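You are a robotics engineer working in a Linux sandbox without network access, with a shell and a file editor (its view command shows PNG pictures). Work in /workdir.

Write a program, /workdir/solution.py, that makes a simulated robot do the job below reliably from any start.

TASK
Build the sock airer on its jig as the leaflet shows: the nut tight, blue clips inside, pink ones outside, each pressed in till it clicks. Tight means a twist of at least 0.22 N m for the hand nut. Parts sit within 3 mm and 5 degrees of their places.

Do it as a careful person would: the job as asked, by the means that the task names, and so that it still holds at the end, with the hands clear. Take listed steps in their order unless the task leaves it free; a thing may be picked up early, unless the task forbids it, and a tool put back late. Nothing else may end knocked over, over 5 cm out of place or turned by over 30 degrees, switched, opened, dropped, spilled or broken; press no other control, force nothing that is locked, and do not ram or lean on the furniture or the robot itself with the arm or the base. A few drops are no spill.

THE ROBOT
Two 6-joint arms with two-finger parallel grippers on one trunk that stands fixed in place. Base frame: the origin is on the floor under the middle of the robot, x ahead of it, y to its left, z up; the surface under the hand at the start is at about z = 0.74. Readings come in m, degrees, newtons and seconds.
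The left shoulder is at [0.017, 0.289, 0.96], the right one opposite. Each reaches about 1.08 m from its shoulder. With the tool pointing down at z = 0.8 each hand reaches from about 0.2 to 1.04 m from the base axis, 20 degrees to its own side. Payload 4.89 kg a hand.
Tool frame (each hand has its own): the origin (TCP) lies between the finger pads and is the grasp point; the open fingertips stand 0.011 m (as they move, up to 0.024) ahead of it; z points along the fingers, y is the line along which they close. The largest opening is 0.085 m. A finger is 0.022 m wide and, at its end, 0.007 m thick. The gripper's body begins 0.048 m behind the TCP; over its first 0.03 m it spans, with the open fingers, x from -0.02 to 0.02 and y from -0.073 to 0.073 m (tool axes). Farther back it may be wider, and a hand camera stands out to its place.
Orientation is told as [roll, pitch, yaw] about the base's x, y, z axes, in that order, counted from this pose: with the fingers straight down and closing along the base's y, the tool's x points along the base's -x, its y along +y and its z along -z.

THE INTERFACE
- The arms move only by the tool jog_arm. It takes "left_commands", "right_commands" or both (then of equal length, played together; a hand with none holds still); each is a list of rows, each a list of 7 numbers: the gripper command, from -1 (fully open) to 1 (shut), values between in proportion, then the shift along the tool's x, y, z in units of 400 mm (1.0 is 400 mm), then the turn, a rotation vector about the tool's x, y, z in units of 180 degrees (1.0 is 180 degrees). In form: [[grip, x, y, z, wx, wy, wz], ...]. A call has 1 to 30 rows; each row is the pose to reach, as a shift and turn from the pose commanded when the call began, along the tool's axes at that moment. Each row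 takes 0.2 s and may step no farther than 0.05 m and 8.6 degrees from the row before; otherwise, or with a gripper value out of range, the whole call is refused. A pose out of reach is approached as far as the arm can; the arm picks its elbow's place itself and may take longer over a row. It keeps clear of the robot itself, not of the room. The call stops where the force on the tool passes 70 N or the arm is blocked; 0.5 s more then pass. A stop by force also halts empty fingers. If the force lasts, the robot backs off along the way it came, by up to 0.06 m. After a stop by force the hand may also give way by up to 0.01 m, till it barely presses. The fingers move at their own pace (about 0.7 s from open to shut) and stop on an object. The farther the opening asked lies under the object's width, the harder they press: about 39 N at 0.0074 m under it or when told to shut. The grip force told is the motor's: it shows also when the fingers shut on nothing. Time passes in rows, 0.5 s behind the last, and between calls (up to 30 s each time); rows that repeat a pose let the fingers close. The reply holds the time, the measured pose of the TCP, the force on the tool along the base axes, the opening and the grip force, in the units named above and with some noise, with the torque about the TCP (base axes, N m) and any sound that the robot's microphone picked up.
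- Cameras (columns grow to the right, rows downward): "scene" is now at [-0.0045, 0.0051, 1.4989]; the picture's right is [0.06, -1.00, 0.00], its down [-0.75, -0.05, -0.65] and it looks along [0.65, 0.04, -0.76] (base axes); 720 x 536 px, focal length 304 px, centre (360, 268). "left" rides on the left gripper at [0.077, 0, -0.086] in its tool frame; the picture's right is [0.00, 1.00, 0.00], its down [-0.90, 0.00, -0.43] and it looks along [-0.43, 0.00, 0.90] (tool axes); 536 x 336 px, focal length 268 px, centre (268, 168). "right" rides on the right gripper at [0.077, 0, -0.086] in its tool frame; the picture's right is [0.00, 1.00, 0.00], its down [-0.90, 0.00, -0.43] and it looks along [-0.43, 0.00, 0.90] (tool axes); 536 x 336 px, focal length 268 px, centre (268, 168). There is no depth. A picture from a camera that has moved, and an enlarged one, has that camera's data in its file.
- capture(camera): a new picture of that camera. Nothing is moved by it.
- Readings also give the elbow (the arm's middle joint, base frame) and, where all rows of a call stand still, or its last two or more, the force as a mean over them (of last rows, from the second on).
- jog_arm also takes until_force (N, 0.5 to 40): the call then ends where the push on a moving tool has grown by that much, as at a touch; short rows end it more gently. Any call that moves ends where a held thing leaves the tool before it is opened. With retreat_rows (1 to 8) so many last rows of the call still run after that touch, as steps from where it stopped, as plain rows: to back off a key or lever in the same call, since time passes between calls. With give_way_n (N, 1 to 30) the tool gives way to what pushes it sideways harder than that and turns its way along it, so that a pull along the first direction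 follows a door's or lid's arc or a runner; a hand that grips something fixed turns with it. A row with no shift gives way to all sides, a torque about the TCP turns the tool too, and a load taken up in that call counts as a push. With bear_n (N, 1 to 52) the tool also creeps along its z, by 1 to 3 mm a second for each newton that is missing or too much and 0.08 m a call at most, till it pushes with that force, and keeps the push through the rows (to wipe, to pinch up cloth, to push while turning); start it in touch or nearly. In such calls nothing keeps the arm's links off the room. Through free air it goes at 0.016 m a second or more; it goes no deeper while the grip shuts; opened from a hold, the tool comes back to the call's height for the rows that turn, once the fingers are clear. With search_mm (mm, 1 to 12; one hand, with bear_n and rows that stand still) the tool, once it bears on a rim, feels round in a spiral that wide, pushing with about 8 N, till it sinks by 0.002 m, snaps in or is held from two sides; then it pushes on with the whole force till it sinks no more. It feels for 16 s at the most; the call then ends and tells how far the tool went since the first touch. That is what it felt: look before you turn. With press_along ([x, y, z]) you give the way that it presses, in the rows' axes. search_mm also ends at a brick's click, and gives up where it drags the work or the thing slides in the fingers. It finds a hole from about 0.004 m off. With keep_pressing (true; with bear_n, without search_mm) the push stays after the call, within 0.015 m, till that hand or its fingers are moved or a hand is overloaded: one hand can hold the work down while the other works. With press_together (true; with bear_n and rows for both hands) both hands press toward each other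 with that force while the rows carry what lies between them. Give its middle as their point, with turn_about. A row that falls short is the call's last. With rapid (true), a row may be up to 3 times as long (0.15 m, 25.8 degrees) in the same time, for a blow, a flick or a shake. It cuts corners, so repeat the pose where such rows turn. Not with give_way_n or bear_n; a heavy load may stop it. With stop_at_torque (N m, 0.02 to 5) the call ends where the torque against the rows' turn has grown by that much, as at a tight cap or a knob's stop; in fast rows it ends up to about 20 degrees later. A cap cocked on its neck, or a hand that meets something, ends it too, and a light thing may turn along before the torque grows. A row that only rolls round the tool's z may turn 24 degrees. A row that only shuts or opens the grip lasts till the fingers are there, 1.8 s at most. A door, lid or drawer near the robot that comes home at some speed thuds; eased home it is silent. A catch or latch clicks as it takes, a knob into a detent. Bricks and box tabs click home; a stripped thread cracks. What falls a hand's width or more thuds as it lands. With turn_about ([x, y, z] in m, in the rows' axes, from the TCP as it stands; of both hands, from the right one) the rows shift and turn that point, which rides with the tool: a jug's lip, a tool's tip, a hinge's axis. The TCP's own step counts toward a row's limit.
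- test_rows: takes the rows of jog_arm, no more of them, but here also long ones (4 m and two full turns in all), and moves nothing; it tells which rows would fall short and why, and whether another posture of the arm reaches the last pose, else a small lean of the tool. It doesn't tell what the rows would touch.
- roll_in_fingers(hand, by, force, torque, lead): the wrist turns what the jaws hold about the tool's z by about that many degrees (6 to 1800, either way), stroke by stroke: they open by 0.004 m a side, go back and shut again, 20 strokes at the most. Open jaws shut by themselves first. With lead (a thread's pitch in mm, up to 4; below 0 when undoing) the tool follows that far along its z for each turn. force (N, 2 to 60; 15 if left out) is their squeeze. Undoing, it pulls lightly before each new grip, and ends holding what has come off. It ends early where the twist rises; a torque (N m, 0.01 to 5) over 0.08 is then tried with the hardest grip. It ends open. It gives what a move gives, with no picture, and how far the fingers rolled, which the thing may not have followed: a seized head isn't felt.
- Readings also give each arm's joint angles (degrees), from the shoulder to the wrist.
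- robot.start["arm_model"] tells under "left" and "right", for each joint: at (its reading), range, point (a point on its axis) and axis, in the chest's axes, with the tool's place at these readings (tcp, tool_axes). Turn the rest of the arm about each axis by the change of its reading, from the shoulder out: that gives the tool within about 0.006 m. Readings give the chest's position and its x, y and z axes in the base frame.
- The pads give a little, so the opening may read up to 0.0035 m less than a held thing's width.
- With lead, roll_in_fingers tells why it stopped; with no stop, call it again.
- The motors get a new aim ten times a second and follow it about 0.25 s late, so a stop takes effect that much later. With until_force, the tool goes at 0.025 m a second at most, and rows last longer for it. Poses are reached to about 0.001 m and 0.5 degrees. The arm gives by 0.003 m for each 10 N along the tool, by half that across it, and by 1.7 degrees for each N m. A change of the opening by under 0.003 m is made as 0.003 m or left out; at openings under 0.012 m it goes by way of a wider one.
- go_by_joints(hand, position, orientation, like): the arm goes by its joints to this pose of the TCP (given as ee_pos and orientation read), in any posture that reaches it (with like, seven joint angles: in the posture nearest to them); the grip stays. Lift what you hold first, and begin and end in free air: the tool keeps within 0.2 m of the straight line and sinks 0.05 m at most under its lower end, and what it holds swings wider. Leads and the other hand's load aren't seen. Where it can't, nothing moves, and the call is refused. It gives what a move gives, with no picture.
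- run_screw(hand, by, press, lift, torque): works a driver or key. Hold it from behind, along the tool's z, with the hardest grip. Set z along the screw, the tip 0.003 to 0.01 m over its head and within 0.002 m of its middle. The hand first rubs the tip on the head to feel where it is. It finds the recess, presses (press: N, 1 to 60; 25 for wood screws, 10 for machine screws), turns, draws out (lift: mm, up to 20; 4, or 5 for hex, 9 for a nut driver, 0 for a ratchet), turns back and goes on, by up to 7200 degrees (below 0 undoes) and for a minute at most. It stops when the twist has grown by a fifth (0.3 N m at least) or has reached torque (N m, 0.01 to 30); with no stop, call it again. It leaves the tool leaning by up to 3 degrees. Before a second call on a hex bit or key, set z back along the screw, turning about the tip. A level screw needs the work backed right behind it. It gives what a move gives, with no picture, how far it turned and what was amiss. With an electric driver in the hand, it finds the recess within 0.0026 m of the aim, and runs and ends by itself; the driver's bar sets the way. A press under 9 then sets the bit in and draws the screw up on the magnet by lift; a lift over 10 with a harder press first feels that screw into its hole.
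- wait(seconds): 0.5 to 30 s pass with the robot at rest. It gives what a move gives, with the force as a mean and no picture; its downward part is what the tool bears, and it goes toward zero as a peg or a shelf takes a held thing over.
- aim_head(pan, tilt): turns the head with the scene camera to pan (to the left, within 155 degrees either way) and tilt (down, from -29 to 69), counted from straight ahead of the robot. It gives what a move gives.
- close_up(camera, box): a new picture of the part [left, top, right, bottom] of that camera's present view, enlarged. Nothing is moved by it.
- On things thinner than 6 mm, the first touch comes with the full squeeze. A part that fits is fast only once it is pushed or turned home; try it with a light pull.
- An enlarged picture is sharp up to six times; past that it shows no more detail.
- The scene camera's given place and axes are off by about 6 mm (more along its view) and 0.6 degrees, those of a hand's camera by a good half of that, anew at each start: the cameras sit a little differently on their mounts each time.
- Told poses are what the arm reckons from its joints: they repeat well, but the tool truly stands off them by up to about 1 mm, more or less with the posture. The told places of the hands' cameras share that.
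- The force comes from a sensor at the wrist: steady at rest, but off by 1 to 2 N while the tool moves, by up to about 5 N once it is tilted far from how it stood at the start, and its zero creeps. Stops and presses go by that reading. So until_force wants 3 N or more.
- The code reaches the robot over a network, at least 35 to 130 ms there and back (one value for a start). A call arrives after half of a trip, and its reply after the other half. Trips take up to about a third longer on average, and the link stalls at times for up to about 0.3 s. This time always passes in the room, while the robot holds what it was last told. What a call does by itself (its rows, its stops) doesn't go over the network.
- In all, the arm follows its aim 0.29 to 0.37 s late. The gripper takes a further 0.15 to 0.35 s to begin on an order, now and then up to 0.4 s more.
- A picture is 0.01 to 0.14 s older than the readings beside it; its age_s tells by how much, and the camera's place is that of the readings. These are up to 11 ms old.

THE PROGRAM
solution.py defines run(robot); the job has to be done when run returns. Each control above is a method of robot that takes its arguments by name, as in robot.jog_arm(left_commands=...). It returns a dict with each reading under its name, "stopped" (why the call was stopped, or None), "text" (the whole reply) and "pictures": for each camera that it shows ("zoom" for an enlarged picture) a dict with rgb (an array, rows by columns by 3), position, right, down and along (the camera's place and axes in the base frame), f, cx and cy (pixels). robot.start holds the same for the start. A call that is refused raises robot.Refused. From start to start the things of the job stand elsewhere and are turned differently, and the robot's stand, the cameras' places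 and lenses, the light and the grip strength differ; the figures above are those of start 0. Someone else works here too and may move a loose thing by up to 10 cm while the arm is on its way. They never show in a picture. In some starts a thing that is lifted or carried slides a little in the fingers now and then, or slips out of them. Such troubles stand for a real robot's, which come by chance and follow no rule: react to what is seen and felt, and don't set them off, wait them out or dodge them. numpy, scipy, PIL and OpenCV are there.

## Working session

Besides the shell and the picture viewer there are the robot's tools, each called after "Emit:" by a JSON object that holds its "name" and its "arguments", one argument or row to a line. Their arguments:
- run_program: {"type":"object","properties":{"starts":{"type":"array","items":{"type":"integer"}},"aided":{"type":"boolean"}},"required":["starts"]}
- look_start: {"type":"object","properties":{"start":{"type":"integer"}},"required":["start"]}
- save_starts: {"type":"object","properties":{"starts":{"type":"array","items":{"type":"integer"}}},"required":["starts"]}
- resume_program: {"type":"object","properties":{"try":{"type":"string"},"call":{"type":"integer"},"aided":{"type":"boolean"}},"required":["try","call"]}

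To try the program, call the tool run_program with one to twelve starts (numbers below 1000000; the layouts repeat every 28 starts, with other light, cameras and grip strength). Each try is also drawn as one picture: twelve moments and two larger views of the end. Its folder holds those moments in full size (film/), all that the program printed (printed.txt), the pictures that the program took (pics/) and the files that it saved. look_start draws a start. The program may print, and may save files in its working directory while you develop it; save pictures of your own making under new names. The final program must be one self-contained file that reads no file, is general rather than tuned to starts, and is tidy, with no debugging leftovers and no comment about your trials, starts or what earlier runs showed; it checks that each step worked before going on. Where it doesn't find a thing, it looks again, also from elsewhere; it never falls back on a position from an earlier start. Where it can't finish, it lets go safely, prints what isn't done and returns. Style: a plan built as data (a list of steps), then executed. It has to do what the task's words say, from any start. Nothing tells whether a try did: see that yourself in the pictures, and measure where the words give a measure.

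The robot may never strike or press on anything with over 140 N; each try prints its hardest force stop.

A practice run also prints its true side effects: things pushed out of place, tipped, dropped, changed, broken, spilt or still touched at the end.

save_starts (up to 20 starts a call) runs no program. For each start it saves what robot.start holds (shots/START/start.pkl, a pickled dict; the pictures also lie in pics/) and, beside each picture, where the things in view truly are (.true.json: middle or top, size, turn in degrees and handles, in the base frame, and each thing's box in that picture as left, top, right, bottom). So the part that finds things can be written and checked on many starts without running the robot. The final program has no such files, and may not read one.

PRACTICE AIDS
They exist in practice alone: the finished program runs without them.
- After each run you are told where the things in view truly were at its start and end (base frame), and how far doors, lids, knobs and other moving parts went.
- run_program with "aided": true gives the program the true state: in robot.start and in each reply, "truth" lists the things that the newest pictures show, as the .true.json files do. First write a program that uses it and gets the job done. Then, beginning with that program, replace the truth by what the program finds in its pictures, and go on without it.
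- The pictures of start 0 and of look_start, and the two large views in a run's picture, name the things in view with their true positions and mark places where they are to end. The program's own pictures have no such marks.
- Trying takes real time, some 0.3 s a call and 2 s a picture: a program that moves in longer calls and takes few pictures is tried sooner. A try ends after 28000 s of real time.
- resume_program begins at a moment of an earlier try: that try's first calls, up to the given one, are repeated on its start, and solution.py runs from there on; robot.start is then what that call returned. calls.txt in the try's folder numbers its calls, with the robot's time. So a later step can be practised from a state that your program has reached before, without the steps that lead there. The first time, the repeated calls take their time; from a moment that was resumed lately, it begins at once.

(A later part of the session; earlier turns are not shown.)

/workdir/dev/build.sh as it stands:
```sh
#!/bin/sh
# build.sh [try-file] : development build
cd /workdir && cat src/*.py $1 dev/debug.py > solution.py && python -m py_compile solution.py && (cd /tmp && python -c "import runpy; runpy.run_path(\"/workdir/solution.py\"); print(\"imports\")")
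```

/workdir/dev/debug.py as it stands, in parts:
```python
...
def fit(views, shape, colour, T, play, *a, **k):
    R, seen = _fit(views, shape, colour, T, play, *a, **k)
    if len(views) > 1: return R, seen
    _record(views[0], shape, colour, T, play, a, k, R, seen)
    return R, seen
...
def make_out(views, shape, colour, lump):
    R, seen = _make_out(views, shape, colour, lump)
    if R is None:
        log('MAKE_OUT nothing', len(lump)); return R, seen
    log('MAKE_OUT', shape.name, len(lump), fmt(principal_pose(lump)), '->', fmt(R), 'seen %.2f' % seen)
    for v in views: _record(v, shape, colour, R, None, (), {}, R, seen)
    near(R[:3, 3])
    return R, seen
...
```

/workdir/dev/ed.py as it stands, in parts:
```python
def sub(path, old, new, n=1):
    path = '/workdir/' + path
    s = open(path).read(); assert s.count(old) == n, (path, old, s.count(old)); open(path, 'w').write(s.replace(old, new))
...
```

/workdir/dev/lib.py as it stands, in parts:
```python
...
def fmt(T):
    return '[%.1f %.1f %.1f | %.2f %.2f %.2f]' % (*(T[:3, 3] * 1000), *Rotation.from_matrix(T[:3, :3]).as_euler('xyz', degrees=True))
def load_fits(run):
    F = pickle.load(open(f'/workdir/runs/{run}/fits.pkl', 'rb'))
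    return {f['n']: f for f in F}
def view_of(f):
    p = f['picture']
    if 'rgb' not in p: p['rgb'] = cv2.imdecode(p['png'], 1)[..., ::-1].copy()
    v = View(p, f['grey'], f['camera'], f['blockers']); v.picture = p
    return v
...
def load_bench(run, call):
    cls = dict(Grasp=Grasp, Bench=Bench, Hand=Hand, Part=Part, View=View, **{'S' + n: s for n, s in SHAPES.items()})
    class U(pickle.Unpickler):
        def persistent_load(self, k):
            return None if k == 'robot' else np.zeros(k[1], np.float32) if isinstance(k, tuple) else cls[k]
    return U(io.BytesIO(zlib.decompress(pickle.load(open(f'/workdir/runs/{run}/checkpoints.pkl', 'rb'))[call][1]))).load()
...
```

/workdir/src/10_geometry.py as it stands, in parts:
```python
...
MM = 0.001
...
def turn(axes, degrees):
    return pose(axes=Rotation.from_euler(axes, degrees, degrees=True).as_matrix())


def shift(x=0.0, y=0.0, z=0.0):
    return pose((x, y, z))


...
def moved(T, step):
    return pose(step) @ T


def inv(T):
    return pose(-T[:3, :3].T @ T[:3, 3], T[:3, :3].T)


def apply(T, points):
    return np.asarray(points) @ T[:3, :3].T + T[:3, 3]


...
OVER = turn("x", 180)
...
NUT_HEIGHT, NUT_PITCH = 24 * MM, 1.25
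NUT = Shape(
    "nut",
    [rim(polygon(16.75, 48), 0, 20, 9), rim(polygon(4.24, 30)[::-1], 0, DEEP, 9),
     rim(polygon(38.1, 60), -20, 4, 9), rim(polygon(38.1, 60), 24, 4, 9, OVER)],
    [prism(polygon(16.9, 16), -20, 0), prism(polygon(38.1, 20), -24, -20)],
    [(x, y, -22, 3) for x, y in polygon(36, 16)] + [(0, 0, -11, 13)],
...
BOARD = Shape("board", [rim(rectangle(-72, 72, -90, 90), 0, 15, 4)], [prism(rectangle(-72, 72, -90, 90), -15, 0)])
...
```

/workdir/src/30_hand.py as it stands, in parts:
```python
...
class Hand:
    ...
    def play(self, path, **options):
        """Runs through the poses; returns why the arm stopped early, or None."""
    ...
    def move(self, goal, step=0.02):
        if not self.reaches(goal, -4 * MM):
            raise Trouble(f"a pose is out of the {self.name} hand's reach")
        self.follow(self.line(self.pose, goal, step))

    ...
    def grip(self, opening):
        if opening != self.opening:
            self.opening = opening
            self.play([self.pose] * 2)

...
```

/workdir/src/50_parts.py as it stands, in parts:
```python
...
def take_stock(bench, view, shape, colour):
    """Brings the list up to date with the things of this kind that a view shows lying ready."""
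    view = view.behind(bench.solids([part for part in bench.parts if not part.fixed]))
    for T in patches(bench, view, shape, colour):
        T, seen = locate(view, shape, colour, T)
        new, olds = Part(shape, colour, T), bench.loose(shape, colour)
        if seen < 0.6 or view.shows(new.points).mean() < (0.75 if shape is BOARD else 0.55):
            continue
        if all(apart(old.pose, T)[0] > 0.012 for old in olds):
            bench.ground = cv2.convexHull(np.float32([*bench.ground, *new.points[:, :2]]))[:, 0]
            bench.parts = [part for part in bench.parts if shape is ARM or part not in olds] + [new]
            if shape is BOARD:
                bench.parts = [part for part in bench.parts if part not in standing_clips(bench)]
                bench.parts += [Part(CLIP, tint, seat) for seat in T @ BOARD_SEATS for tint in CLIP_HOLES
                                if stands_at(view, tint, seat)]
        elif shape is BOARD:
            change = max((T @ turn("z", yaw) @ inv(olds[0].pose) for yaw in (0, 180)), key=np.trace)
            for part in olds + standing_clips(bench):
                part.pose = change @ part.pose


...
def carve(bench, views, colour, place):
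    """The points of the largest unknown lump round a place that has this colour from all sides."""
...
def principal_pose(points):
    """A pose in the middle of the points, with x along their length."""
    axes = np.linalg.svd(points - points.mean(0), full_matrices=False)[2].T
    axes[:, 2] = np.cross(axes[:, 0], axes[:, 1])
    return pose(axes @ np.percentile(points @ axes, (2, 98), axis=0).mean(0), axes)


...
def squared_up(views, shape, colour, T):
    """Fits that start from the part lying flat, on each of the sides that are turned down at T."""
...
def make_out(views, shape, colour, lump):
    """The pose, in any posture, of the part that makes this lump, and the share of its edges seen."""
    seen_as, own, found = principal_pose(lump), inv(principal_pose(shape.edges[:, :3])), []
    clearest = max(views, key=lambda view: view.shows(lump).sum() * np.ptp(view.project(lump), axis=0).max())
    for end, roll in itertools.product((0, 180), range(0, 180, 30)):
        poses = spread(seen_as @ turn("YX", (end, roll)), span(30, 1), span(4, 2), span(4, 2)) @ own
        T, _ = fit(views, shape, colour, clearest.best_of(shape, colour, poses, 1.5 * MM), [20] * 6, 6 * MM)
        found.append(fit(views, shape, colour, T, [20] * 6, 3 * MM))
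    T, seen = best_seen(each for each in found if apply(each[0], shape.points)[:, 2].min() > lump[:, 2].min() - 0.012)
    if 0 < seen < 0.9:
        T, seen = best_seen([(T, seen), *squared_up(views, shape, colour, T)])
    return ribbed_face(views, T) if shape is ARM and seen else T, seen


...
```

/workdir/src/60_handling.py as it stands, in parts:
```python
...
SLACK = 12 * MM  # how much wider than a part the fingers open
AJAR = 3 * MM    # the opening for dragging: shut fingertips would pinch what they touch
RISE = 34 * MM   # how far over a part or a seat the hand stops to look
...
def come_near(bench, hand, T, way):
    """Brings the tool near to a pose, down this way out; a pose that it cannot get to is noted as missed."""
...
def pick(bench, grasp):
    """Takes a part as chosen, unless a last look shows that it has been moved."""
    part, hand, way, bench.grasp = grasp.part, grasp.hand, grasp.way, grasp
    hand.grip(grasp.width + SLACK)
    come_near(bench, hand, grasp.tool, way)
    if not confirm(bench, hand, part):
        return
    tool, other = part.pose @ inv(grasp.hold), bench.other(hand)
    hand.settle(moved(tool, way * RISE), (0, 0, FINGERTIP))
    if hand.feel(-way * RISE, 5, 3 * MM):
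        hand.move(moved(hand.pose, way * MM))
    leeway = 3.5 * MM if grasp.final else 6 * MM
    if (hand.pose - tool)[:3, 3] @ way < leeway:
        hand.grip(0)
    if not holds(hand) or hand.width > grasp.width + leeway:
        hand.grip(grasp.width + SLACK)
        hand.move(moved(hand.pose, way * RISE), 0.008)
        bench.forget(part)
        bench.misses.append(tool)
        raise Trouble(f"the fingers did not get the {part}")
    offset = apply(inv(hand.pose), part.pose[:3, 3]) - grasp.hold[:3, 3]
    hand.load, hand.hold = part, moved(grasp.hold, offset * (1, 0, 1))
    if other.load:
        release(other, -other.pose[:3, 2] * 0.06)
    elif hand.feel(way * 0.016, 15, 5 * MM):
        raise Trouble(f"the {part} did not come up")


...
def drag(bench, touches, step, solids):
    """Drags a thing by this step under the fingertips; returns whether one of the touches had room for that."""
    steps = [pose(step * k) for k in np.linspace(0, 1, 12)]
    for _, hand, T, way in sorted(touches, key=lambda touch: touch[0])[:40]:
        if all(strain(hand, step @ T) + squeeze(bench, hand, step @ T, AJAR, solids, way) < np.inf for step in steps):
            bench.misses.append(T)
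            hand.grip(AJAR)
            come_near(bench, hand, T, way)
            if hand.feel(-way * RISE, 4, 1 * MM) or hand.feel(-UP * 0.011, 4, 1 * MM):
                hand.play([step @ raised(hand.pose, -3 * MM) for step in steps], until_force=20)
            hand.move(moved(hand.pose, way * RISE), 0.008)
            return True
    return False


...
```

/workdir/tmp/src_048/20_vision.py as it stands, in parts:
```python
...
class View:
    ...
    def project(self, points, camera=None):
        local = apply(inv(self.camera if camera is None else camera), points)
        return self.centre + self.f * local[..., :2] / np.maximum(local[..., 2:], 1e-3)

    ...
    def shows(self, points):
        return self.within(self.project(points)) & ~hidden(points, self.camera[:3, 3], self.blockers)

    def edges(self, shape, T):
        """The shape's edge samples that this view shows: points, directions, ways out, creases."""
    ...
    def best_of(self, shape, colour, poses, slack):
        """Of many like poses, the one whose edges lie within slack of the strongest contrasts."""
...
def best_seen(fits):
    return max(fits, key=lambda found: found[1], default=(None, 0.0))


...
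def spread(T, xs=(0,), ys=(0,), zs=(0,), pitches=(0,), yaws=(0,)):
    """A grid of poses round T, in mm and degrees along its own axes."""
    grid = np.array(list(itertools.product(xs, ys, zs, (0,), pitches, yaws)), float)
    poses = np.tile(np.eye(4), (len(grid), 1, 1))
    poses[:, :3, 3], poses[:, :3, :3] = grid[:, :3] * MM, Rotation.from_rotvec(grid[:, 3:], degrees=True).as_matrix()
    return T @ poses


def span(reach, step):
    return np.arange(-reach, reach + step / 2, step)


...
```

View /workdir/tmp/a.png

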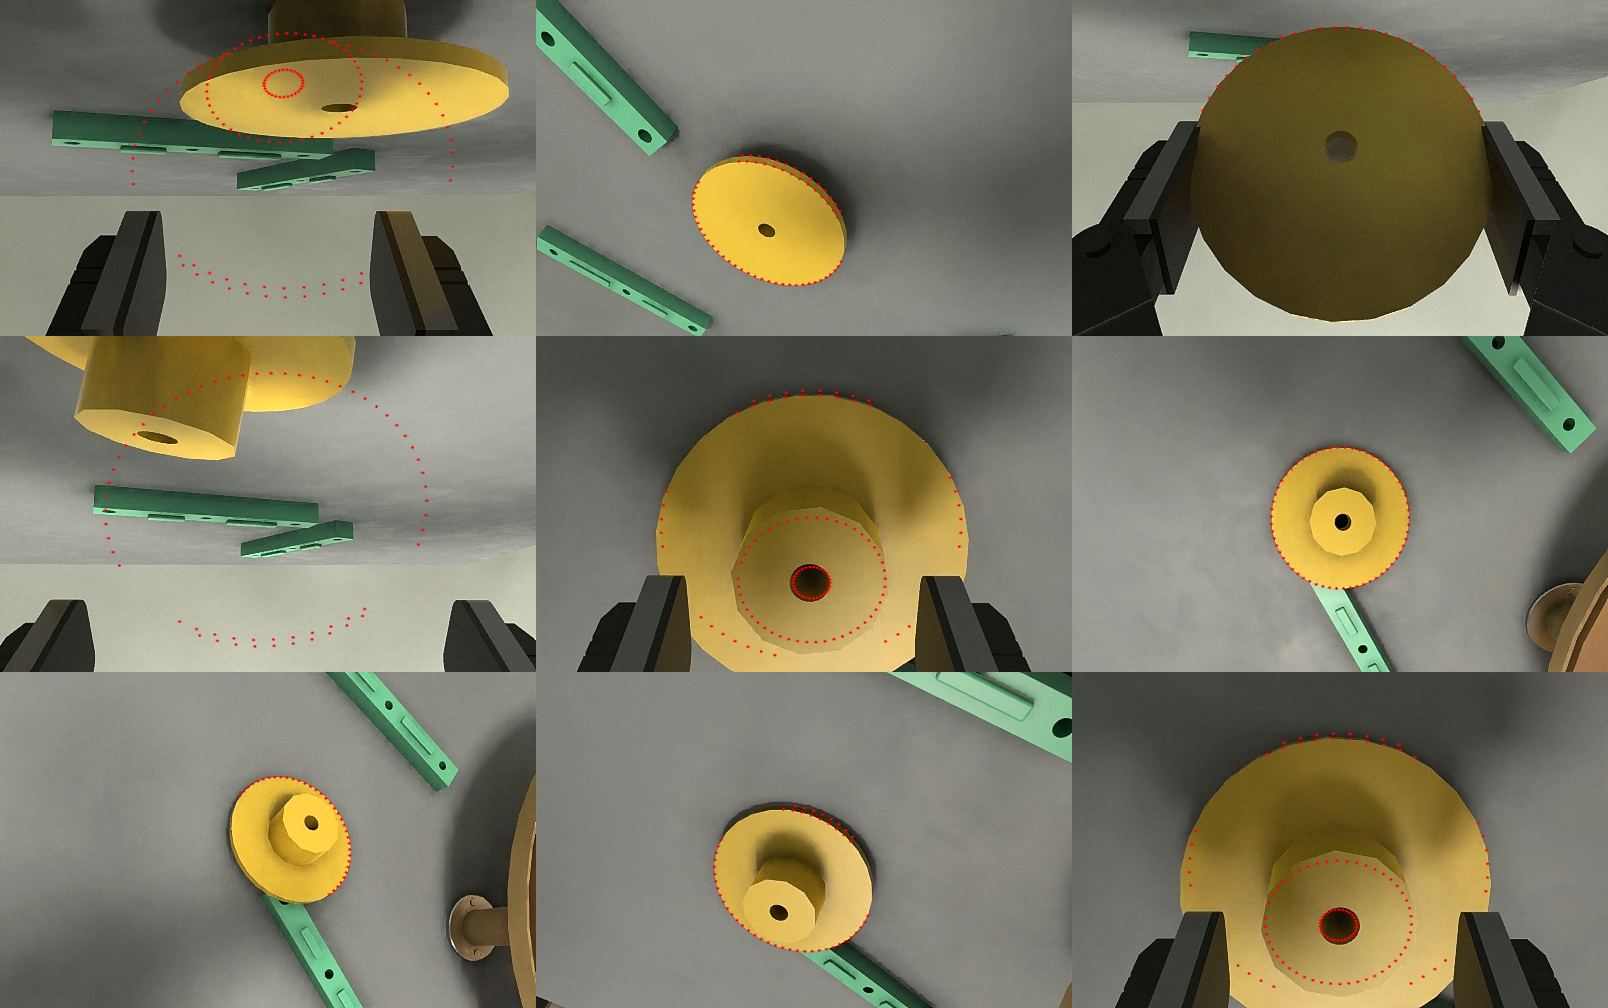

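```bash
cd /workdir && cat runs/04[1-9]*/log.txt runs/03*/log.txt 2>/dev/null | grep -E '^  fit [0-9]+ nut yellow .* f 2[0-9][0-9]$' | awk '{for(i=1;i<=NF;i++) if($i=="seen") print $(i+1), $(i+3)}' | awk '$2>60{print $1}' | sort -n | uniq -c | tr '\n' ';'; echo; grep -n "NUT" src/10_geometry.py; grep -n "def forget" -A14 src/40_bench.py; grep -n "def missed" -A6 src/40_bench.py; grep -n "class Shape" -A32 src/10_geometry.py
```

```text
      1 0.21;      1 0.51;      1 0.89;      2 0.90;      4 0.91;      1 0.93;      4 0.94;      2 0.95;      1 0.96;      2 0.97;      3 0.98;      2 0.99;     33 1.00;
224:NUT_HEIGHT, NUT_PITCH = 24 * MM, 1.25
225:NUT = Shape(
47:    def forget(self, part):
48-        """Notes that a part is no longer known to be where it was."""
49-        self.parts = [each for each in self.parts if each is not part]
50-        self.lost.insert(0, part.pose[:2, 3])
51-
52-    def missed(self, T):
53-        return sum(np.less(apart(T, miss), (0.008, 15)).all() for miss in self.misses)
54-
55-    def solids(self, without=(), margin=0.0):
56-        """Everything that stands on the table, but for these parts and those in a hand."""
57-        skipped = [*without, *(hand.load for hand in self.hands)]
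58-        solids = [] if self.leaflet is None else LEAFLET.solids_at(self.leaflet, self.doubt)
59-        return solids + [s for p in self.parts if p not in skipped for s in p.shape.solids_at(p.pose, margin)]
60-
61-    def swung(self, T, angle):
52:    def missed(self, T):
53-        return sum(np.less(apart(T, miss), (0.008, 15)).all() for miss in self.misses)
54-
55-    def solids(self, without=(), margin=0.0):
56-        """Everything that stands on the table, but for these parts and those in a hand."""
57-        skipped = [*without, *(hand.load for hand in self.hands)]
58-        solids = [] if self.leaflet is None else LEAFLET.solids_at(self.leaflet, self.doubt)
162:class Shape:
163-    """A rigid thing: edges to look for, solids that hide and obstruct, and balls that fill it."""
164-
165-    def __init__(self, name, edges, solids, balls=(), key=(0, 0, 0), handle=(0, 0, 0), grips=(0,), lean=0,
166-                 symmetry=360, rests=()):
167-        self.name, self.edges, self.solids = name, np.vstack(edges), solids
168-        self.points = self.edges[::3, :3]
169-        self.balls = np.array(balls, float).reshape(-1, 4) * MM
170-        self.key = np.array(key) * MM        # the point that has to meet its seat
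171-        self.handle = np.array(handle) * MM  # the size of the block, just under its origin, by which it is held
172-        self.width = self.handle[1]          # between the fingers while it is built in
173-        self.grips = np.array(grips) * MM    # where along the handle it may be taken, the best first
174-        self.lean = lean                     # how far the tool may lean while it is built in
175-        self.symmetry = symmetry             # the least turn that leaves it the same
176-        self.rests = rests                   # groups of sides that may be up while it is righted, the best first
177-
178-    def solids_at(self, T, margin=0.0):
179-        back = inv(T)
180-        return [planes @ back - (0, 0, 0, margin) for planes in self.solids]
181-
182-
183-DEEP = 1e6
184-OVER = turn("x", 180)
185-SIDES_UP = [np.eye(4), turn("y", 90), turn("y", -90), turn("x", 90), turn("x", -90), OVER]
186-
187-# The jig with the hub. Origin: on the hub's axis, at the level where the arms lie; x through a pin.
188-JIG_HEIGHT, PIN_RADIUS, PIN_HEIGHT, STUD_HEIGHT = 78 * MM, 26 * MM, 11 * MM, 26.3 * MM
189-WEDGE = np.array([(22.22, -2.32), (40.35, -13.13), (40.35, 13.13), (22.22, 2.32)])
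190-SLOTS = [turn("z", 60 * k) for k in range(6)]
191-JIG = Shape(
192-    "jig",
193-    [rim(WEDGE, 9, DEEP, 2.5, slot @ turn("z", 30)) for slot in SLOTS]
194-    + [rim(polygon(3.07, 10, 26), 10.25, DEEP, 9, slot) for slot in SLOTS]
```

```bash
cd /workdir && sed -n 220,236p src/10_geometry.py && python - <<'E'
import sys; sys.path.insert(0,'dev')
from lib import *
fs=load_fits('051_start27'); b=load_bench('051_start27',82)
views=[view_of(fs[n]) for n in range(72,77)]
lump=carve(b,views,'yellow',np.array([.53937,.122,.7476])); print(len(lump), lump[:,2].min())
shape,colour=NUT,'yellow'
seen_as, own, found = principal_pose(lump), inv(principal_pose(shape.edges[:, :3])), []
clearest = max(views, key=lambda view: view.shows(lump).sum() * np.ptp(view.project(lump), axis=0).max())
for end, roll in itertools.product((0, 180), range(0, 180, 30)):
    poses = spread(seen_as @ turn("YX", (end, roll)), span(30, 1), span(4, 2), span(4, 2)) @ own
    T, _ = fit(views, shape, colour, clearest.best_of(shape, colour, poses, 1.5 * MM), [20] * 6, 6 * MM)
    T,s=fit(views, shape, colour, T, [20] * 6, 3 * MM); print(end,roll,fmt(T),round(s,2), apply(T,shape.points)[:,2].min())
E
```

```text
    rests=(SIDES_UP[1:3], SIDES_UP[3:]))
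RIBS = Shape("ribs", [rim(rib, 2.5, DEEP, 2.5) for rib in ARM_RIBS], ARM.solids)

# The hand nut, taken as round. Origin: the middle of the knob's top.
NUT_HEIGHT, NUT_PITCH = 24 * MM, 1.25
NUT = Shape(
    "nut",
    [rim(polygon(16.75, 48), 0, 20, 9), rim(polygon(4.24, 30)[::-1], 0, DEEP, 9),
     rim(polygon(38.1, 60), -20, 4, 9), rim(polygon(38.1, 60), 24, 4, 9, OVER)],
    [prism(polygon(16.9, 16), -20, 0), prism(polygon(38.1, 20), -24, -20)],
    [(x, y, -22, 3) for x, y in polygon(36, 16)] + [(0, 0, -11, 13)],
    key=(0, 0, -24), handle=(33.5, 33.5, 19.5), symmetry=30,
    rests=([turn("y", 40)], [turn("y", 55)], [turn("y", 68)]))  # from its rim it tips on to its flange

# A clip. Origin: the middle of its jaws' end; the stud points along -z, y is across its flat sides.
CLIP_HEIGHT, CLIP_STUD = 55 * MM, 8 * MM
CLIP_SIDES = [turn("z", yaw) @ turn("x", 90) for yaw in (0, 180)]
2186 0.7415994957855361
0 0 [542.5 128.3 734.5 | 174.30 27.94 85.38] 0.24 0.7265747349510816
0 30 [536.4 120.8 727.9 | -173.22 8.64 66.57] 1.0 0.7248014608940243
0 60 [546.8 133.1 745.0 | -177.09 -34.25 99.52] 0.14 0.7356687442207239
0 90 [538.2 137.5 744.9 | 178.88 -55.31 103.90] 0.18 0.7250280313051486
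0 120 [537.6 140.3 748.1 | -169.85 -84.93 88.93] 0.23 0.7120640638728284
0 150 [541.7 142.6 762.1 | 16.86 -61.81 -111.61] 0.21 0.7175288467688085
180 0 [550.6 140.1 762.4 | 20.46 33.75 91.89] 0.24 0.7200299549360193
180 30 [540.6 142.3 760.9 | 10.22 65.23 102.11] 0.2 0.7163403225041389
180 60 [537.1 140.1 749.0 | 127.82 82.41 -130.99] 0.23 0.7130720088562906
180 90 [535.6 136.5 747.4 | 158.45 56.06 -90.47] 0.24 0.7253098843307725
180 120 [546.5 135.0 746.2 | 164.23 32.36 -102.25] 0.15 0.7365246245324865
180 150 [541.4 135.9 741.7 | 166.17 3.57 -67.87] 0.15 0.737617107951379
```

```bash
cd /workdir && cat dev/ed.py && python - <<'E'
import sys; sys.path.insert(0,'dev')
from ed import *
sub(P,'''    seen_as, own, found = principal_pose(lump), inv(principal_pose(shape.edges[:, :3])), []
''','''    def best(fits):
        return best_seen(each for each in fits if apply(each[0], shape.points)[:, 2].min() > lump[:, 2].min() - 0.012)

    seen_as, own, found = principal_pose(lump), inv(principal_pose(shape.edges[:, :3])), []
''')
sub(P,'''    T, seen = best_seen(each for each in found if apply(each[0], shape.points)[:, 2].min() > lump[:, 2].min() - 0.012)
    if 0 < seen < 0.9:
        T, seen = best_seen([(T, seen), *squared_up(views, shape, colour, T)])
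''','''    if shape is NUT:  # its flange looks the same either way up
        found.append(fit(views, shape, colour, best_seen(found)[0] @ NUT_FLIP, [20] * 6, 3 * MM))
    T, seen = best(found)
    if 0 < seen < 0.9:
        T, seen = best([(T, seen), *squared_up(views, shape, colour, T)])
''')
sub(G,'''NUT_HEIGHT, NUT_PITCH = 24 * MM, 1.25
''','''NUT_HEIGHT, NUT_PITCH, NUT_FLIP = 24 * MM, 1.25, shift(z=-44 * MM) @ OVER
''')
sub(P,'''        if seen < 0.6 or view.shows(new.points).mean() < (0.75 if shape is BOARD else 0.55):''','''        if seen < (0.8 if shape is NUT else 0.6) or view.shows(new.points).mean() < (0.75 if shape is BOARD else 0.55):''')
sub(K,'''AJAR = 3 * MM    # the opening for dragging: shut fingertips would pinch what they touch''','''AJAR = 4 * MM    # how far shut fingertips part to let go of what they have dragged''')
sub(K,'''            hand.grip(AJAR)
            come_near(bench, hand, T, way)''','''            hand.grip(0)
            come_near(bench, hand, T, way)''')
sub(K,'''until_force=20)
            hand.move(''','''until_force=20)
            hand.grip(AJAR)
            hand.play([moved(hand.pose, way * 8 * MM)] * 3)
            hand.move(''')
E
python - <<'E'
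import sys; sys.path.insert(0,'/workdir/dev')
from lib import *
fs=load_fits('051_start27'); b=load_bench('051_start27',82)
for r,p in ((range(72,77),[.53937,.122,.7476]),(range(56,61),[.50096,.18008,.7476])):
    views=[view_of(fs[n]) for n in r]
    lump=carve(b,views,'yellow',np.array(p)); T,s=make_out(views,NUT,'yellow',lump); print(fmt(T),s)
E
awk '/CHECKPOINT.*flip/{p=1} /CHECKPOINT.*try_nut_drag/{p=0} p' runs/051_start5/log.txt runs/051_start23/log.txt runs/051_start96/log.txt | grep -v '^    t\|settle\|^  fit\|TAKE_ST\|err(tool' | cut -c1-230
```

```text
def sub(path, old, new, n=1):
    path = '/workdir/' + path
    s = open(path).read(); assert s.count(old) == n, (path, old, s.count(old)); open(path, 'w').write(s.replace(old, new))
def between(path, a, b, new):
    path = '/workdir/' + path
    s = open(path).read(); assert s.count(a) == 1, (a, s.count(a)); i = s.index(a); j = len(s) if b is None else s.index(b, i + 1)
    open(path, 'w').write(s[:i] + new + s[j:])
G, V, H, B, P, K, S = ['src/' + n for n in ('10_geometry.py', '20_vision.py', '30_hand.py', '40_bench.py', '50_parts.py', '60_handling.py', '70_steps.py')]
[544.1 124.8 771.2 | 7.10 8.83 66.67] 0.9772727272727273
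[503.2 175.3 740.4 | 179.79 -0.45 133.15] 0.9703389830508474
CHECKPOINT 65 flip
PICK -> [-3.2 -0.0 13.4 | 19.96 30.60 35.51] key [10.89 -0.   32.83]
MEASURE_HOLD -> [-2.9 0.2 12.4 | 19.59 30.08 35.29] key [11.    0.16 31.99]
CHECKPOINT 80 take_nut
EXAMINE yellow [579.92 218.98 747.2 ]
CARVE -> 3644
MAKE_OUT nut 3644 [568.8 223.3 765.3 | 65.56 10.04 -104.30] -> [576.7 222.6 740.0 | -179.92 -0.34 -6.21] seen 1.00
CHOOSE_GRASP -> cost 298 left yellow nut at [576.7 222.6 740.0 | -179.92 -0.34 -6.21] tool [575.6 214.0 759.5 | 0.68 60.07 -95.62] hold [-12.6 -0.0 17.3 | -120.00 0.00 -90.00] rolls -51 -99 spare 0.263 0.191 STAGED [560.0 120.0 78
PICK -> [-13.0 -0.0 17.1 | -120.00 0.00 -90.00] key [7.75 0.   5.1 ]
MEASURE_HOLD -> [-13.1 -0.0 17.5 | -119.93 0.00 -90.00] key [ 7.73 -0.03  5.5 ]
CHOOSE_GRASP -> None
CHOOSE_GRASP -> cost 2 left yellow nut at [563.2 167.7 763.2 | -0.00 -0.00 60.03] tool [563.2 167.7 770.2 | -0.00 -0.00 60.03] hold [-0.0 0.0 7.0 | 0.00 0.00 0.00] rolls 73 81 spare 0.250 0.077
PICK -> moved
CHOOSE_GRASP -> None
CHOOSE_GRASP -> cost 2 left yellow nut at [561.3 169.6 763.2 | -0.00 -0.00 60.00] tool [561.3 169.6 770.2 | -0.00 -0.00 60.00] hold [-0.0 0.0 7.0 | 0.00 0.00 0.00] rolls 73 81 spare 0.247 0.077
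PICK -> moved
CHOOSE_GRASP -> None
CHOOSE_GRASP -> cost 2 left yellow nut at [561.2 170.1 763.2 | -0.00 -0.00 30.00] tool [561.2 170.1 770.2 | 0.00 0.00 -120.00] hold [-0.0 -0.0 7.0 | 0.00 0.00 -150.00] rolls -107 -99 spare 0.247 0.077
PICK -> moved
EXAMINE yellow [548.32 160.65 747.2 ]
CARVE -> 3001
MAKE_OUT nut 3001 [561.6 170.7 758.0 | 175.44 -8.26 40.51] -> [560.3 168.0 769.8 | 7.59 -6.04 -47.65] seen 0.97
CHOOSE_GRASP -> cost 6 left yellow nut at [560.3 168.0 769.8 | 7.59 -6.04 -47.65] tool [559.1 167.9 776.7 | 7.59 -6.04 -47.65] hold [-0.0 0.0 7.0 | 0.00 0.00 0.00] rolls -33 -39 spare 0.210 0.077
PICK -> [-0.2 0.0 7.4 | 0.00 0.00 0.00] key [-0.16  0.   31.43]
PUT_ASIDE yellow nut
MEASURE_HOLD -> [-0.5 0.0 7.7 | -0.40 -0.06 -0.00] key [-0.5   0.17 31.74]
CHECKPOINT 67 flip
PICK -> [-4.6 -0.0 15.8 | -50.01 23.86 -71.25] key [14.81 -0.   29.89]
TROUBLE the yellow nut is not made out in the fingers
PUT_ASIDE yellow nut
MEASURE_HOLD -> [-5.1 0.1 16.2 | -50.21 23.98 -71.42] key [14.38  0.02 30.21]
CHECKPOINT 89 flip
PICK -> [3.9 0.0 16.3 | 0.00 -66.00 0.00] key [-17.98   0.    26.11]
MEASURE_HOLD -> [4.4 0.0 16.1 | 0.08 -66.18 0.00] key [-17.53  -0.03  25.83]
CHECKPOINT 104 take_nut
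EXAMINE yellow [575.33 195.4  747.9 ]
CARVE -> 153
MAKE_OUT nut 153 [556.4 221.8 771.0 | 109.86 11.74 38.02] -> [556.3 195.3 763.6 | 153.41 6.71 107.95] seen 0.00
EXAMINE yellow [572.88 193.2  747.9 ]
CARVE -> 105
MAKE_OUT nut 105 [554.6 222.3 769.8 | 62.62 -36.02 -129.27] -> [570.6 195.9 740.5 | -179.78 0.28 122.38] seen 1.00
CHOOSE_GRASP -> cost 299 left yellow nut at [570.6 195.9 740.5 | -179.78 0.28 122.38] tool [574.6 203.7 759.9 | -0.27 60.33 62.14] hold [-12.6 0.0 17.3 | -123.69 -25.66 -73.90] rolls 33 10 spare 0.280 0.093 STAGED [560.0 200.0 784
PICK -> [-12.3 0.0 16.7 | -123.69 -25.66 -73.90] key [8.5  0.   4.74]
MEASURE_HOLD -> [-12.4 0.1 17.2 | -123.89 -25.65 -73.89] key [8.4  0.11 5.12]
EXAMINE yellow [515.25 210.12 747.9 ]
CARVE -> 3839
MAKE_OUT nut 3839 [516.1 210.9 757.5 | 176.28 12.36 24.84] -> [517.3 213.9 770.2 | 7.76 6.15 113.39] seen 1.00
CHOOSE_GRASP -> cost 6 left yellow nut at [517.3 213.9 770.2 | 7.76 6.15 113.39] tool [517.9 215.0 777.1 | -9.78 -1.47 -36.90] hold [-0.0 -0.0 7.0 | 0.00 0.00 -150.00] rolls -33 -31 spare 0.194 0.170 WAY [0.1  0.14 0.99]
PICK -> [0.4 -0.0 6.8 | 0.00 0.00 -150.00] key [ 0.36 -0.   30.75]
PUT_ASIDE yellow nut
MEASURE_HOLD -> [0.1 0.1 6.9 | -0.10 0.22 -150.00] key [ 0.07  0.02 30.87]
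CHECKPOINT 65 flip
CHECKPOINT 65 take_nut
CHOOSE_GRASP -> None
CHOOSE_GRASP -> cost 112 left yellow nut at [995.1 2.5 763.5 | -0.00 -0.00 10.00] tool [987.1 7.2 780.7 | -0.00 30.00 150.00] hold [-0.6 -0.0 19.5 | -20.36 22.52 135.90] rolls 167 167 spare 0.012 0.294 STAGED [800.0 320.0 763.5 | 
PICK -> [-0.7 -0.0 19.3 | -20.36 22.52 135.90] key [-12.71  -0.    40.1 ]
MEASURE_HOLD -> [-1.0 -0.3 19.7 | -21.49 24.31 135.17] key [-13.74  -0.04  40.07]
CHOOSE_GRASP -> None
CHOOSE_GRASP -> cost 1 left yellow nut at [800.1 320.5 763.5 | 0.00 -0.00 30.01] tool [800.1 320.5 770.5 | -0.00 0.00 -119.99] hold [-0.0 -0.0 7.0 | 0.00 0.00 -150.00] rolls -123 -129 spare 0.172 0.077
PICK -> [-0.1 -0.0 6.5 | 0.00 0.00 -150.00] key [-0.07 -0.   30.5 ]
PUT_ASIDE yellow nut
MEASURE_HOLD -> [0.1 -0.2 9.2 | -0.03 -0.10 -150.00] key [ 0.19 -0.19 33.2 ]
```

```bash
cd /workdir && dev/build.sh dev/flip.py
```

```text
imports
```

Emit:
{"name": "run_program", "arguments": {
  "starts": [5,13,20,27],
  "aided": true
}}

```text
start 5: the program ran to its end; ended at 374 s after 149 calls; force stops 0; side effects: none; picture: runs/052_start5/film.png
truly, at the start (base frame, m): airer arm middle [0.829, 0.167, 0.747], turned -4.0 degrees; airer arm middle [0.847, 0.313, 0.747], turned -80.0 degrees; airer arm middle [0.779, 0.274, 0.747], turned -87.0 degrees; airer arm middle [0.587, 0.338, 0.747], turned 18.0 degrees; airer arm middle [0.651, 0.202, 0.747], turned -144.0 degrees; airer arm middle [0.688, 0.443, 0.747], turned -67.0 degrees; sock clip middle [0.694, -0.308, 0.778], turned -37.0 degrees; sock clip middle [0.653, -0.277, 0.778], turned -37.0 degrees; sock clip middle [0.638, -0.209, 0.778], turned -37.0 degrees; sock clip middle [0.722, -0.271, 0.778], turned -37.0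 degrees; sock clip middle [0.693, -0.135, 0.778], turned -37.0 degrees; sock clip middle [0.666, -0.172, 0.778], turned -37.0 degrees; sock clip middle [0.735, -0.166, 0.778], turned -37.0 degrees; sock clip middle [0.68, -0.24, 0.778], turned -37.0 degrees; sock clip middle [0.749, -0.234, 0.778], turned -37.0 degrees; sock clip middle [0.708, -0.203, 0.778], turned -37.0 degrees
truly, at the end (base frame, m): airer arm middle [0.829, 0.167, 0.747], turned -4.0 degrees; airer arm middle [0.847, 0.313, 0.747], turned -80.0 degrees; airer arm middle [0.779, 0.274, 0.747], turned -87.0 degrees; airer arm middle [0.587, 0.338, 0.747], turned 18.0 degrees; airer arm middle [0.651, 0.202, 0.747], turned -144.0 degrees; airer arm middle [0.688, 0.443, 0.747], turned -67.0 degrees; sock clip middle [0.685, -0.329, 0.778], turned -35.0 degrees; sock clip middle [0.643, -0.299, 0.778], turned -35.0 degrees; sock clip middle [0.626, -0.232, 0.778], turned -35.0 degrees; sock clip middle [0.711, -0.291, 0.778], turned -35.0 degrees; sock clip middle [0.678, -0.156, 0.778], turned -35.0 degrees; sock clip middle [0.652, -0.194, 0.778], turned -35.0 degrees; sock clip middle [0.721, -0.186, 0.778], turned -35.0 degrees; sock clip middle [0.669, -0.261, 0.778], turned -35.0 degrees; sock clip middle [0.738, -0.253, 0.778], turned -35.0 degrees; sock clip middle [0.695, -0.224, 0.778], turned -35.0 degrees
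flipped
nut taken
nut [520.7 79.5 763.4 | -0.00 0.00 60.14] [520.8 54.5 763.4 | -0.00 0.00 60.14] [521.5 58.0 763.4 | -0.00 -0.00 60.00]
board [-2.9 29.9 -0.0 | 0.00 0.00 0.00]
The airer is built.

start 13: the program ran to its end; ended at 185 s after 87 calls; force stops 0; side effects: none; picture: runs/052_start13/film.png
truly, at the start (base frame, m): airer arm middle [0.523, 0.227, 0.747], turned 114.0 degrees; airer arm middle [0.665, 0.302, 0.747], turned 6.0 degrees; airer arm middle [0.697, 0.405, 0.747], turned 147.0 degrees; airer arm middle [0.804, 0.347, 0.747], turned -71.0 degrees; airer arm middle [0.752, 0.489, 0.747], turned 3.0 degrees; airer arm middle [0.488, 0.521, 0.747], turned 9.0 degrees; sock clip middle [0.652, -0.271, 0.778], turned -33.0 degrees; sock clip middle [0.608, -0.243, 0.778], turned -33.0 degrees; sock clip middle [0.59, -0.176, 0.778], turned -33.0 degrees; sock clip middle [0.677, -0.232, 0.778], turned -33.0 degrees; sock clip middle [0.639, -0.099, 0.779], turned -33.0 degrees; sock clip middle [0.614, -0.137, 0.778], turned -33.0 degrees; sock clip middle [0.683, -0.126, 0.778], turned -33.0 degrees; sock clip middle [0.633, -0.204, 0.778], turned -33.0 degrees; sock clip middle [0.702, -0.193, 0.778], turned -33.0 degrees; sock clip middle [0.658, -0.165, 0.778], turned -33.0 degrees
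truly, at the end (base frame, m): airer arm middle [0.523, 0.227, 0.747], turned 114.0 degrees; airer arm middle [0.665, 0.302, 0.747], turned 6.0 degrees; airer arm middle [0.697, 0.405, 0.747], turned 147.0 degrees; airer arm middle [0.804, 0.347, 0.747], turned -71.0 degrees; airer arm middle [0.752, 0.489, 0.747], turned 3.0 degrees; airer arm middle [0.488, 0.521, 0.747], turned 9.0 degrees; sock clip middle [0.652, -0.271, 0.778], turned -33.0 degrees; sock clip middle [0.608, -0.243, 0.778], turned -33.0 degrees; sock clip middle [0.59, -0.176, 0.778], turned -33.0 degrees; sock clip middle [0.677, -0.232, 0.778], turned -33.0 degrees; sock clip middle [0.639, -0.099, 0.779], turned -33.0 degrees; sock clip middle [0.614, -0.137, 0.778], turned -33.0 degrees; sock clip middle [0.683, -0.126, 0.778], turned -33.0 degrees; sock clip middle [0.633, -0.204, 0.778], turned -33.0 degrees; sock clip middle [0.702, -0.193, 0.778], turned -33.0 degrees; sock clip middle [0.658, -0.165, 0.778], turned -33.0 degrees
flip: the right hand did not get where it was sent
CRASH IndexError('list index out of range')

start 20: the program ran to its end; ended at 353 s after 149 calls; force stops 0; side effects: none; picture: runs/052_start20/film.png
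truly, at the start (base frame, m): airer arm middle [0.472, 0.208, 0.747], turned -81.0 degrees; airer arm middle [0.618, 0.28, 0.747], turned -33.0 degrees; airer arm middle [0.772, 0.344, 0.747], turned 1.0 degrees; airer arm middle [0.766, 0.445, 0.747], turned 84.0 degrees; airer arm middle [0.709, 0.608, 0.747], turned -4.0 degrees; airer arm middle [0.574, 0.497, 0.747], turned -14.0 degrees; sock clip middle [0.833, -0.189, 0.778], turned -16.0 degrees; sock clip middle [0.783, -0.175, 0.778], turned -16.0 degrees; sock clip middle [0.746, -0.116, 0.778], turned -16.0 degrees; sock clip middle [0.846, -0.145, 0.778], turned -16.0 degrees; sock clip middle [0.771, -0.028, 0.778], turned -16.0 degrees; sock clip middle [0.758, -0.072, 0.778], turned -16.0 degrees; sock clip middle [0.821, -0.042, 0.778], turned -16.0 degrees; sock clip middle [0.796, -0.13, 0.778], turned -16.0 degrees; sock clip middle [0.858, -0.1, 0.778], turned -16.0 degrees; sock clip middle [0.808, -0.086, 0.778], turned -16.0 degrees
truly, at the end (base frame, m): airer arm middle [0.472, 0.208, 0.747], turned -81.0 degrees; airer arm middle [0.618, 0.28, 0.747], turned -33.0 degrees; airer arm middle [0.772, 0.344, 0.747], turned 1.0 degrees; airer arm middle [0.767, 0.445, 0.747], turned 84.0 degrees; airer arm middle [0.709, 0.608, 0.747], turned -4.0 degrees; airer arm middle [0.574, 0.497, 0.747], turned -14.0 degrees; sock clip middle [0.833, -0.189, 0.778], turned -16.0 degrees; sock clip middle [0.783, -0.175, 0.778], turned -16.0 degrees; sock clip middle [0.746, -0.116, 0.778], turned -16.0 degrees; sock clip middle [0.846, -0.145, 0.778], turned -16.0 degrees; sock clip middle [0.771, -0.028, 0.778], turned -16.0 degrees; sock clip middle [0.758, -0.072, 0.778], turned -16.0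 degrees; sock clip middle [0.821, -0.042, 0.778], turned -16.0 degrees; sock clip middle [0.796, -0.13, 0.778], turned -16.0 degrees; sock clip middle [0.858, -0.1, 0.778], turned -16.0 degrees; sock clip middle [0.808, -0.086, 0.778], turned -16.0 degrees
flipped
nut taken
nut [481.0 359.8 762.9 | -0.00 0.00 90.13] [481.1 334.8 762.9 | -0.00 0.00 90.13] [481.9 339.1 762.9 | -0.00 -0.00 35.00]
The airer is built.

start 27: the program ran to its end; ended at 334 s after 139 calls; force stops 0; side effects: none; picture: runs/052_start27/film.png
truly, at the start (base frame, m): airer arm middle [0.859, -0.08, 0.747], turned -84.0 degrees; airer arm middle [0.493, 0.053, 0.747], turned -107.0 degrees; airer arm middle [0.652, 0.128, 0.747], turned -86.0 degrees; airer arm middle [0.727, 0.226, 0.747], turned 178.0 degrees; airer arm middle [0.499, 0.424, 0.747], turned 56.0 degrees; airer arm middle [0.55, 0.304, 0.747], turned 161.0 degrees; sock clip middle [0.756, -0.475, 0.778], turned -6.0 degrees; sock clip middle [0.704, -0.469, 0.778], turned -6.0 degrees; sock clip middle [0.658, -0.418, 0.778], turned -6.0 degrees; sock clip middle [0.761, -0.429, 0.778], turned -6.0 degrees; sock clip middle [0.667, -0.327, 0.778], turned -6.0 degrees; sock clip middle [0.663, -0.372, 0.778], turned -6.0 degrees; sock clip middle [0.719, -0.332, 0.778], turned -6.0 degrees; sock clip middle [0.709, -0.424, 0.778], turned -6.0 degrees; sock clip middle [0.766, -0.383, 0.778], turned -6.0 degrees; sock clip middle [0.714, -0.378, 0.778], turned -6.0 degrees
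truly, at the end (base frame, m): airer arm middle [0.859, -0.08, 0.747], turned -84.0 degrees; airer arm middle [0.493, 0.053, 0.747], turned -107.0 degrees; airer arm middle [0.652, 0.128, 0.747], turned -86.0 degrees; airer arm middle [0.727, 0.226, 0.747], turned 178.0 degrees; airer arm middle [0.499, 0.424, 0.747], turned 56.0 degrees; airer arm middle [0.55, 0.304, 0.747], turned 161.0 degrees; sock clip middle [0.756, -0.475, 0.778], turned -6.0 degrees; sock clip middle [0.704, -0.469, 0.778], turned -6.0 degrees; sock clip middle [0.658, -0.418, 0.778], turned -6.0 degrees; sock clip middle [0.761, -0.429, 0.778], turned -6.0 degrees; sock clip middle [0.667, -0.327, 0.778], turned -6.0 degrees; sock clip middle [0.663, -0.372, 0.778], turned -6.0 degrees; sock clip middle [0.719, -0.332, 0.778], turned -6.0 degrees; sock clip middle [0.709, -0.424, 0.778], turned -6.0 degrees; sock clip middle [0.766, -0.383, 0.778], turned -6.0 degrees; sock clip middle [0.714, -0.378, 0.778], turned -6.0 degrees
flipped
nut taken
nut [480.5 199.6 763.6 | -0.00 -0.00 29.43] [480.3 174.6 763.6 | -0.00 -0.00 29.43] [481.9 178.4 763.6 | 0.00 -0.00 11.47]
The airer is built.
```

```bash
cd /workdir && awk '/CHECKPOINT.*flip/{p=1} p' runs/052_start13/log.txt | cut -c1-330 | head -50; echo; awk '/CHECKPOINT.*try_nut_drag/{p=1} p' runs/052_start5/log.txt | cut -c1-250 | head -40; awk '/CHECKPOINT.*try_board/{p=1} p' runs/052_start20/log.txt | cut -c1-250 | head -5; grep -h DRAG_BOARD runs/0[34]*/log.txt | head -20
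```

```text
CHECKPOINT 66 flip
    t144.7 r 2  [0.3581, -0.5986, 1.0798] [-0.1, 0.1, 0.0] F [-0.8, 0.3, 0.0] w 0.0461 0.2 
    t148.6 l 16  [0.3612, 0.6008, 1.0794] [-0.1, -0.2, -0.1] F [-0.3, 0.0, 0.0] w 0.0851 0.1 
    t154.2 r 24  [0.8805, -0.0125, 0.8025] [0.7, 65.9, -74.4] F [2.2, -0.5, -1.6] w 0.0461 0.1 
  fit 56 nut yellow [872.5 5.7 763.5 | 0.00 -0.00 75.01] seen 0.87 of 95 f 641
    settle x1 [0.8767, -0.0105, 0.8009] [0.8, 65.9, -74.4] key err [-0.1   0.15  0.85] ang 0.37
    t158.3 r 12 {'until_force': 5} [0.8764, -0.0104, 0.7671] [0.8, 65.9, -74.4] F [2.1, -0.6, -1.1] w 0.0461 0.0 
    t159.8 r 2  [0.8764, -0.0104, 0.7669] [0.8, 65.9, -74.3] F [1.8, -0.5, -1.3] w 0.0339 42.8 
    t161.2 r 4 {'until_force': 15} [0.8766, -0.0103, 0.7824] [0.7, 65.9, -74.4] F [1.9, -0.8, -2.0] w 0.0339 42.7 
PICK -> [3.6 -0.0 16.5 | 48.32 52.29 -125.16] key [-18.28  -0.    26.25]
    t169.3 r 39  [0.4931, 0.3372, 0.9193] [10.5, -51.9, -9.5] F [0.3, 1.7, -1.2] w 0.0339 43.1 right hand out of reach, approached as far as the arm can: row 2 (row 2: the arm would meet the other arm; short by 0.013 m and 3.0 degrees)
TROUBLE the right hand did not get where it was sent
PUT_ASIDE yellow nut
    t176.4 r 17  [0.5205, 0.3102, 0.8289] [0.1, 25.9, -89.9] F [0.2, 0.3, -1.2] w 0.0339 42.5 
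  fit 57 nut yellow [520.5 321.2 816.1 | -22.80 33.90 52.94] seen 0.93 of 83 f 530
  fit 58 nut yellow [520.5 321.2 816.0 | -22.80 33.88 52.95] seen 0.93 of 83 f 530
MEASURE_HOLD -> [4.3 -0.0 16.4 | 48.24 52.33 -125.10] key [-17.62  -0.06  26.13]
MEASURE_HOLD -> err(tool) [-110.36    2.31   18.94] tilt true 0 est 40.1 foot err -57.7
    settle x3 [0.5204, 0.3093, 0.8031] [0.1, 25.9, -89.9] key err [ 0.4   0.33 -0.03] ang 0.09
    t182.1 r 16 {'until_force': 4} [0.5203, 0.3092, 0.7957] [0.2, 25.9, -89.9] F [0.5, 0.0, -0.5] w 0.0339 42.7 stopped in row 11 (right hand): touch
    t183.6 r 2  [0.5203, 0.3093, 0.7957] [0.2, 25.9, -89.9] F [0.6, -0.1, -1.3] w 0.0454 0.1 
    t185.2 r 5  [0.5199, 0.3089, 0.829] [0.2, 25.9, -89.9] F [0.3, 0.7, -1.8] w 0.0454 0.0 
  fit 59 nut yellow [523.7 322.8 779.9 | -25.98 31.55 47.04] seen 0.17 of 119 f 667
CHECKPOINT 87 flip
Traceback (most recent call last):
  File "solution.py", line 2195, in run
    _run(robot)
    ~~~~^^^^^^^
  File "solution.py", line 2015, in run
    if attempt(bench, *step):
       ~~~~~~~^^^^^^^^^^^^^^
  File "solution.py", line 1999, in attempt
    action(bench, *arguments)
    ~~~~~~^^^^^^^^^^^^^^^^^^^
  File "solution.py", line 2187, in g
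    checkpoint(b, name); return action(b, *a)
                                ~~~~~~^^^^^^^
  File "solution.py", line 2028, in flip_nut
    nut = bench.loose(NUT, 'yellow')[0]
          ~~~~~~~~~~~~~~~~~~~~~~~~~~^^^
IndexError: list index out of range

REAL 132 s, cpu 20 s

CHECKPOINT 124 try_nut_drag
DRAG_FREE [520.7 79.5 763.4 | -0.00 0.00 60.14]
    t304.1 l 2  [0.5201, 0.0791, 0.8048] [0.3, 0.2, -90.0] F [0.3, 0.5, -0.3] w 0.0 22.7 
    t307.4 l 13  [0.5207, 0.0788, 0.8231] [-0.2, 0.2, 0.1] F [0.5, -0.5, -0.6] w 0.0 22.8 
    t314.1 l 30 {'until_force': 4} [0.5214, 0.0789, 0.7894] [-0.2, 0.2, 0.1] F [0.6, -0.1, 0.0] w 0.0 23.2 
    t315.8 l 11 {'until_force': 4} [0.5214, 0.0787, 0.7876] [-0.2, 0.2, 0.1] F [1.1, -0.1, 0.3] w 0.0 22.8 stopped in row 5 (left hand): touch
    t318.9 l 12 {'until_force': 20} [0.5214, 0.0544, 0.7875] [-0.1, 0.1, 0.1] F [1.2, 2.0, 6.1] w 0.0 18.7 
    t320.7 l 2  [0.5214, 0.0543, 0.7878] [-0.2, 0.2, 0.1] F [1.0, -0.3, 0.2] w 0.004 0.1 
    t322.0 l 3  [0.5204, 0.0539, 0.7926] [-0.2, 0.2, 0.0] F [0.6, -0.2, -0.3] w 0.004 0.0 
    t323.8 l 5  [0.5207, 0.054, 0.8263] [-0.2, 0.2, 0.1] F [0.9, -0.1, -0.9] w 0.004 0.0 
DRAG_FREE -> True [520.8 54.5 763.4 | -0.00 0.00 60.14]
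    t325.7 l 5  [0.5246, 0.0541, 0.9781] [0.1, -0.1, 0.0] F [0.3, -0.3, -0.8] w 0.004 0.1 
    t327.6 l 2  [0.5246, 0.0541, 0.978] [0.2, -0.1, 0.0] F [0.2, -0.4, -0.6] w 0.0853 0.0 
TAKE_STOCK -> pc6 bc6 yn0 ga6 wb1
  fit 63 nut yellow [521.5 58.0 763.4 | -0.00 -0.00 60.00] seen 1.00 of 98 f 268
TAKE_STOCK -> pc6 bc6 yn1 ga6 wb1
CHECKPOINT 135 try_board
DRAG_BOARD [694.0 -135.2 809.4 | 0.00 -0.00 143.51]
    t340.9 r 2  [0.3587, -0.5995, 1.081] [0.1, -0.1, 0.0] F [-0.2, 0.1, -0.1] w 0.0 21.6 
    t344.9 l 16  [0.3606, 0.6002, 1.0782] [-0.5, -0.2, -0.1] F [0.4, -0.8, -0.3] w 0.0853 0.0 
    t349.4 r 18  [0.6736, -0.2069, 0.8128] [-0.1, -0.1, -30.0] F [-0.2, 0.4, -0.3] w 0.0 21.6 
    t356.1 r 30 {'until_force': 4} [0.6742, -0.2061, 0.7792] [-0.1, -0.1, -30.0] F [-0.1, 0.2, -0.3] w 0.0 21.4 
    t357.5 r 11 {'until_force': 4} [0.6742, -0.2061, 0.7787] [-0.1, -0.1, -30.0] F [-0.1, 0.2, 0.5] w 0.0 21.7 stopped in row 4 (right hand): touch
    t360.6 r 12 {'until_force': 20} [0.6593, -0.231, 0.779] [0.2, -0.2, -30.0] F [1.9, 2.6, 5.2] w 0.0 21.4 
    t362.6 r 2  [0.659, -0.2311, 0.7792] [0.2, -0.1, -30.1] F [-0.1, 0.4, 0.1] w 0.004 0.1 
    t364.0 r 3  [0.6578, -0.2323, 0.7839] [0.2, -0.1, -30.1] F [0.0, -0.2, -0.4] w 0.004 0.1 
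    t365.7 r 5  [0.6582, -0.2322, 0.8177] [0.2, -0.1, -30.1] F [-0.7, -0.1, -0.5] w 0.004 0.0 
DRAG_BOARD -> True
    t368.0 r 7  [0.6981, -0.2215, 0.9831] [-0.1, 0.3, -29.5] F [-0.2, 0.4, -0.8] w 0.004 0.0 
    t370.1 r 2  [0.6981, -0.2215, 0.9829] [-0.1, 0.3, -29.5] F [-0.2, 0.2, -0.6] w 0.0853 0.1 
  fit 64 board wood [681.7 -243.3 754.4 | -0.00 0.00 145.41] seen 0.55 of 117 f 268
TAKE_STOCK -> pc6 bc6 yn1 ga6 wb1
    t374.2 r 14  [0.3613, -0.6005, 1.0801] [-0.1, -0.2, -0.1] F [0.1, 0.4, -0.2] w 0.0853 0.1 
FINAL arm2(168 -54.8 -70 y86 t0) arm3(208 -114.5 -70 y66 t0) arm2(275 -5.2 -70 y3 t0) arm2(313 -73.4 -70 y10 t0) arm2(339 186.5 -70 y-72 t0) arm2(444 85.1 -70 y23 t0) clip4(162 85.4 -39 y-65 t0) clip5(185 -54.5 -39 y55 t0) clip4(203 105.2 -39 y-65 t0
REAL 550 s, cpu 254 s
CHECKPOINT 147 try_board
DRAG_BOARD [770.4 -27.2 808.9 | 0.00 0.00 164.19]
DRAG_BOARD -> False
    t353.2 l 9  [0.3611, 0.5994, 1.0808] [0.2, 0.3, -0.3] F [-0.2, -0.7, -0.1] w 0.0848 0.2 
FINAL arm1(181 56.5 -70 y57 t0) arm2(230 7.0 -70 y-51 t0) arm1(244 -97.7 -70 y-89 t0) arm1(345 -92.9 -70 y-6 t0) arm1(398 100.0 -70 y76 t0) arm1(508 -35.3 -70 y86 t0) clip5(147 -62.7 -39 y14 t0) clip4(172 82.8 -39 y74 t0) clip5(197 -49.9 -39 y14 t0) 
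DRAG_BOARD [639.3 -98.7 808.7 | 0.00 0.00 147.24]
DRAG_BOARD -> True
```

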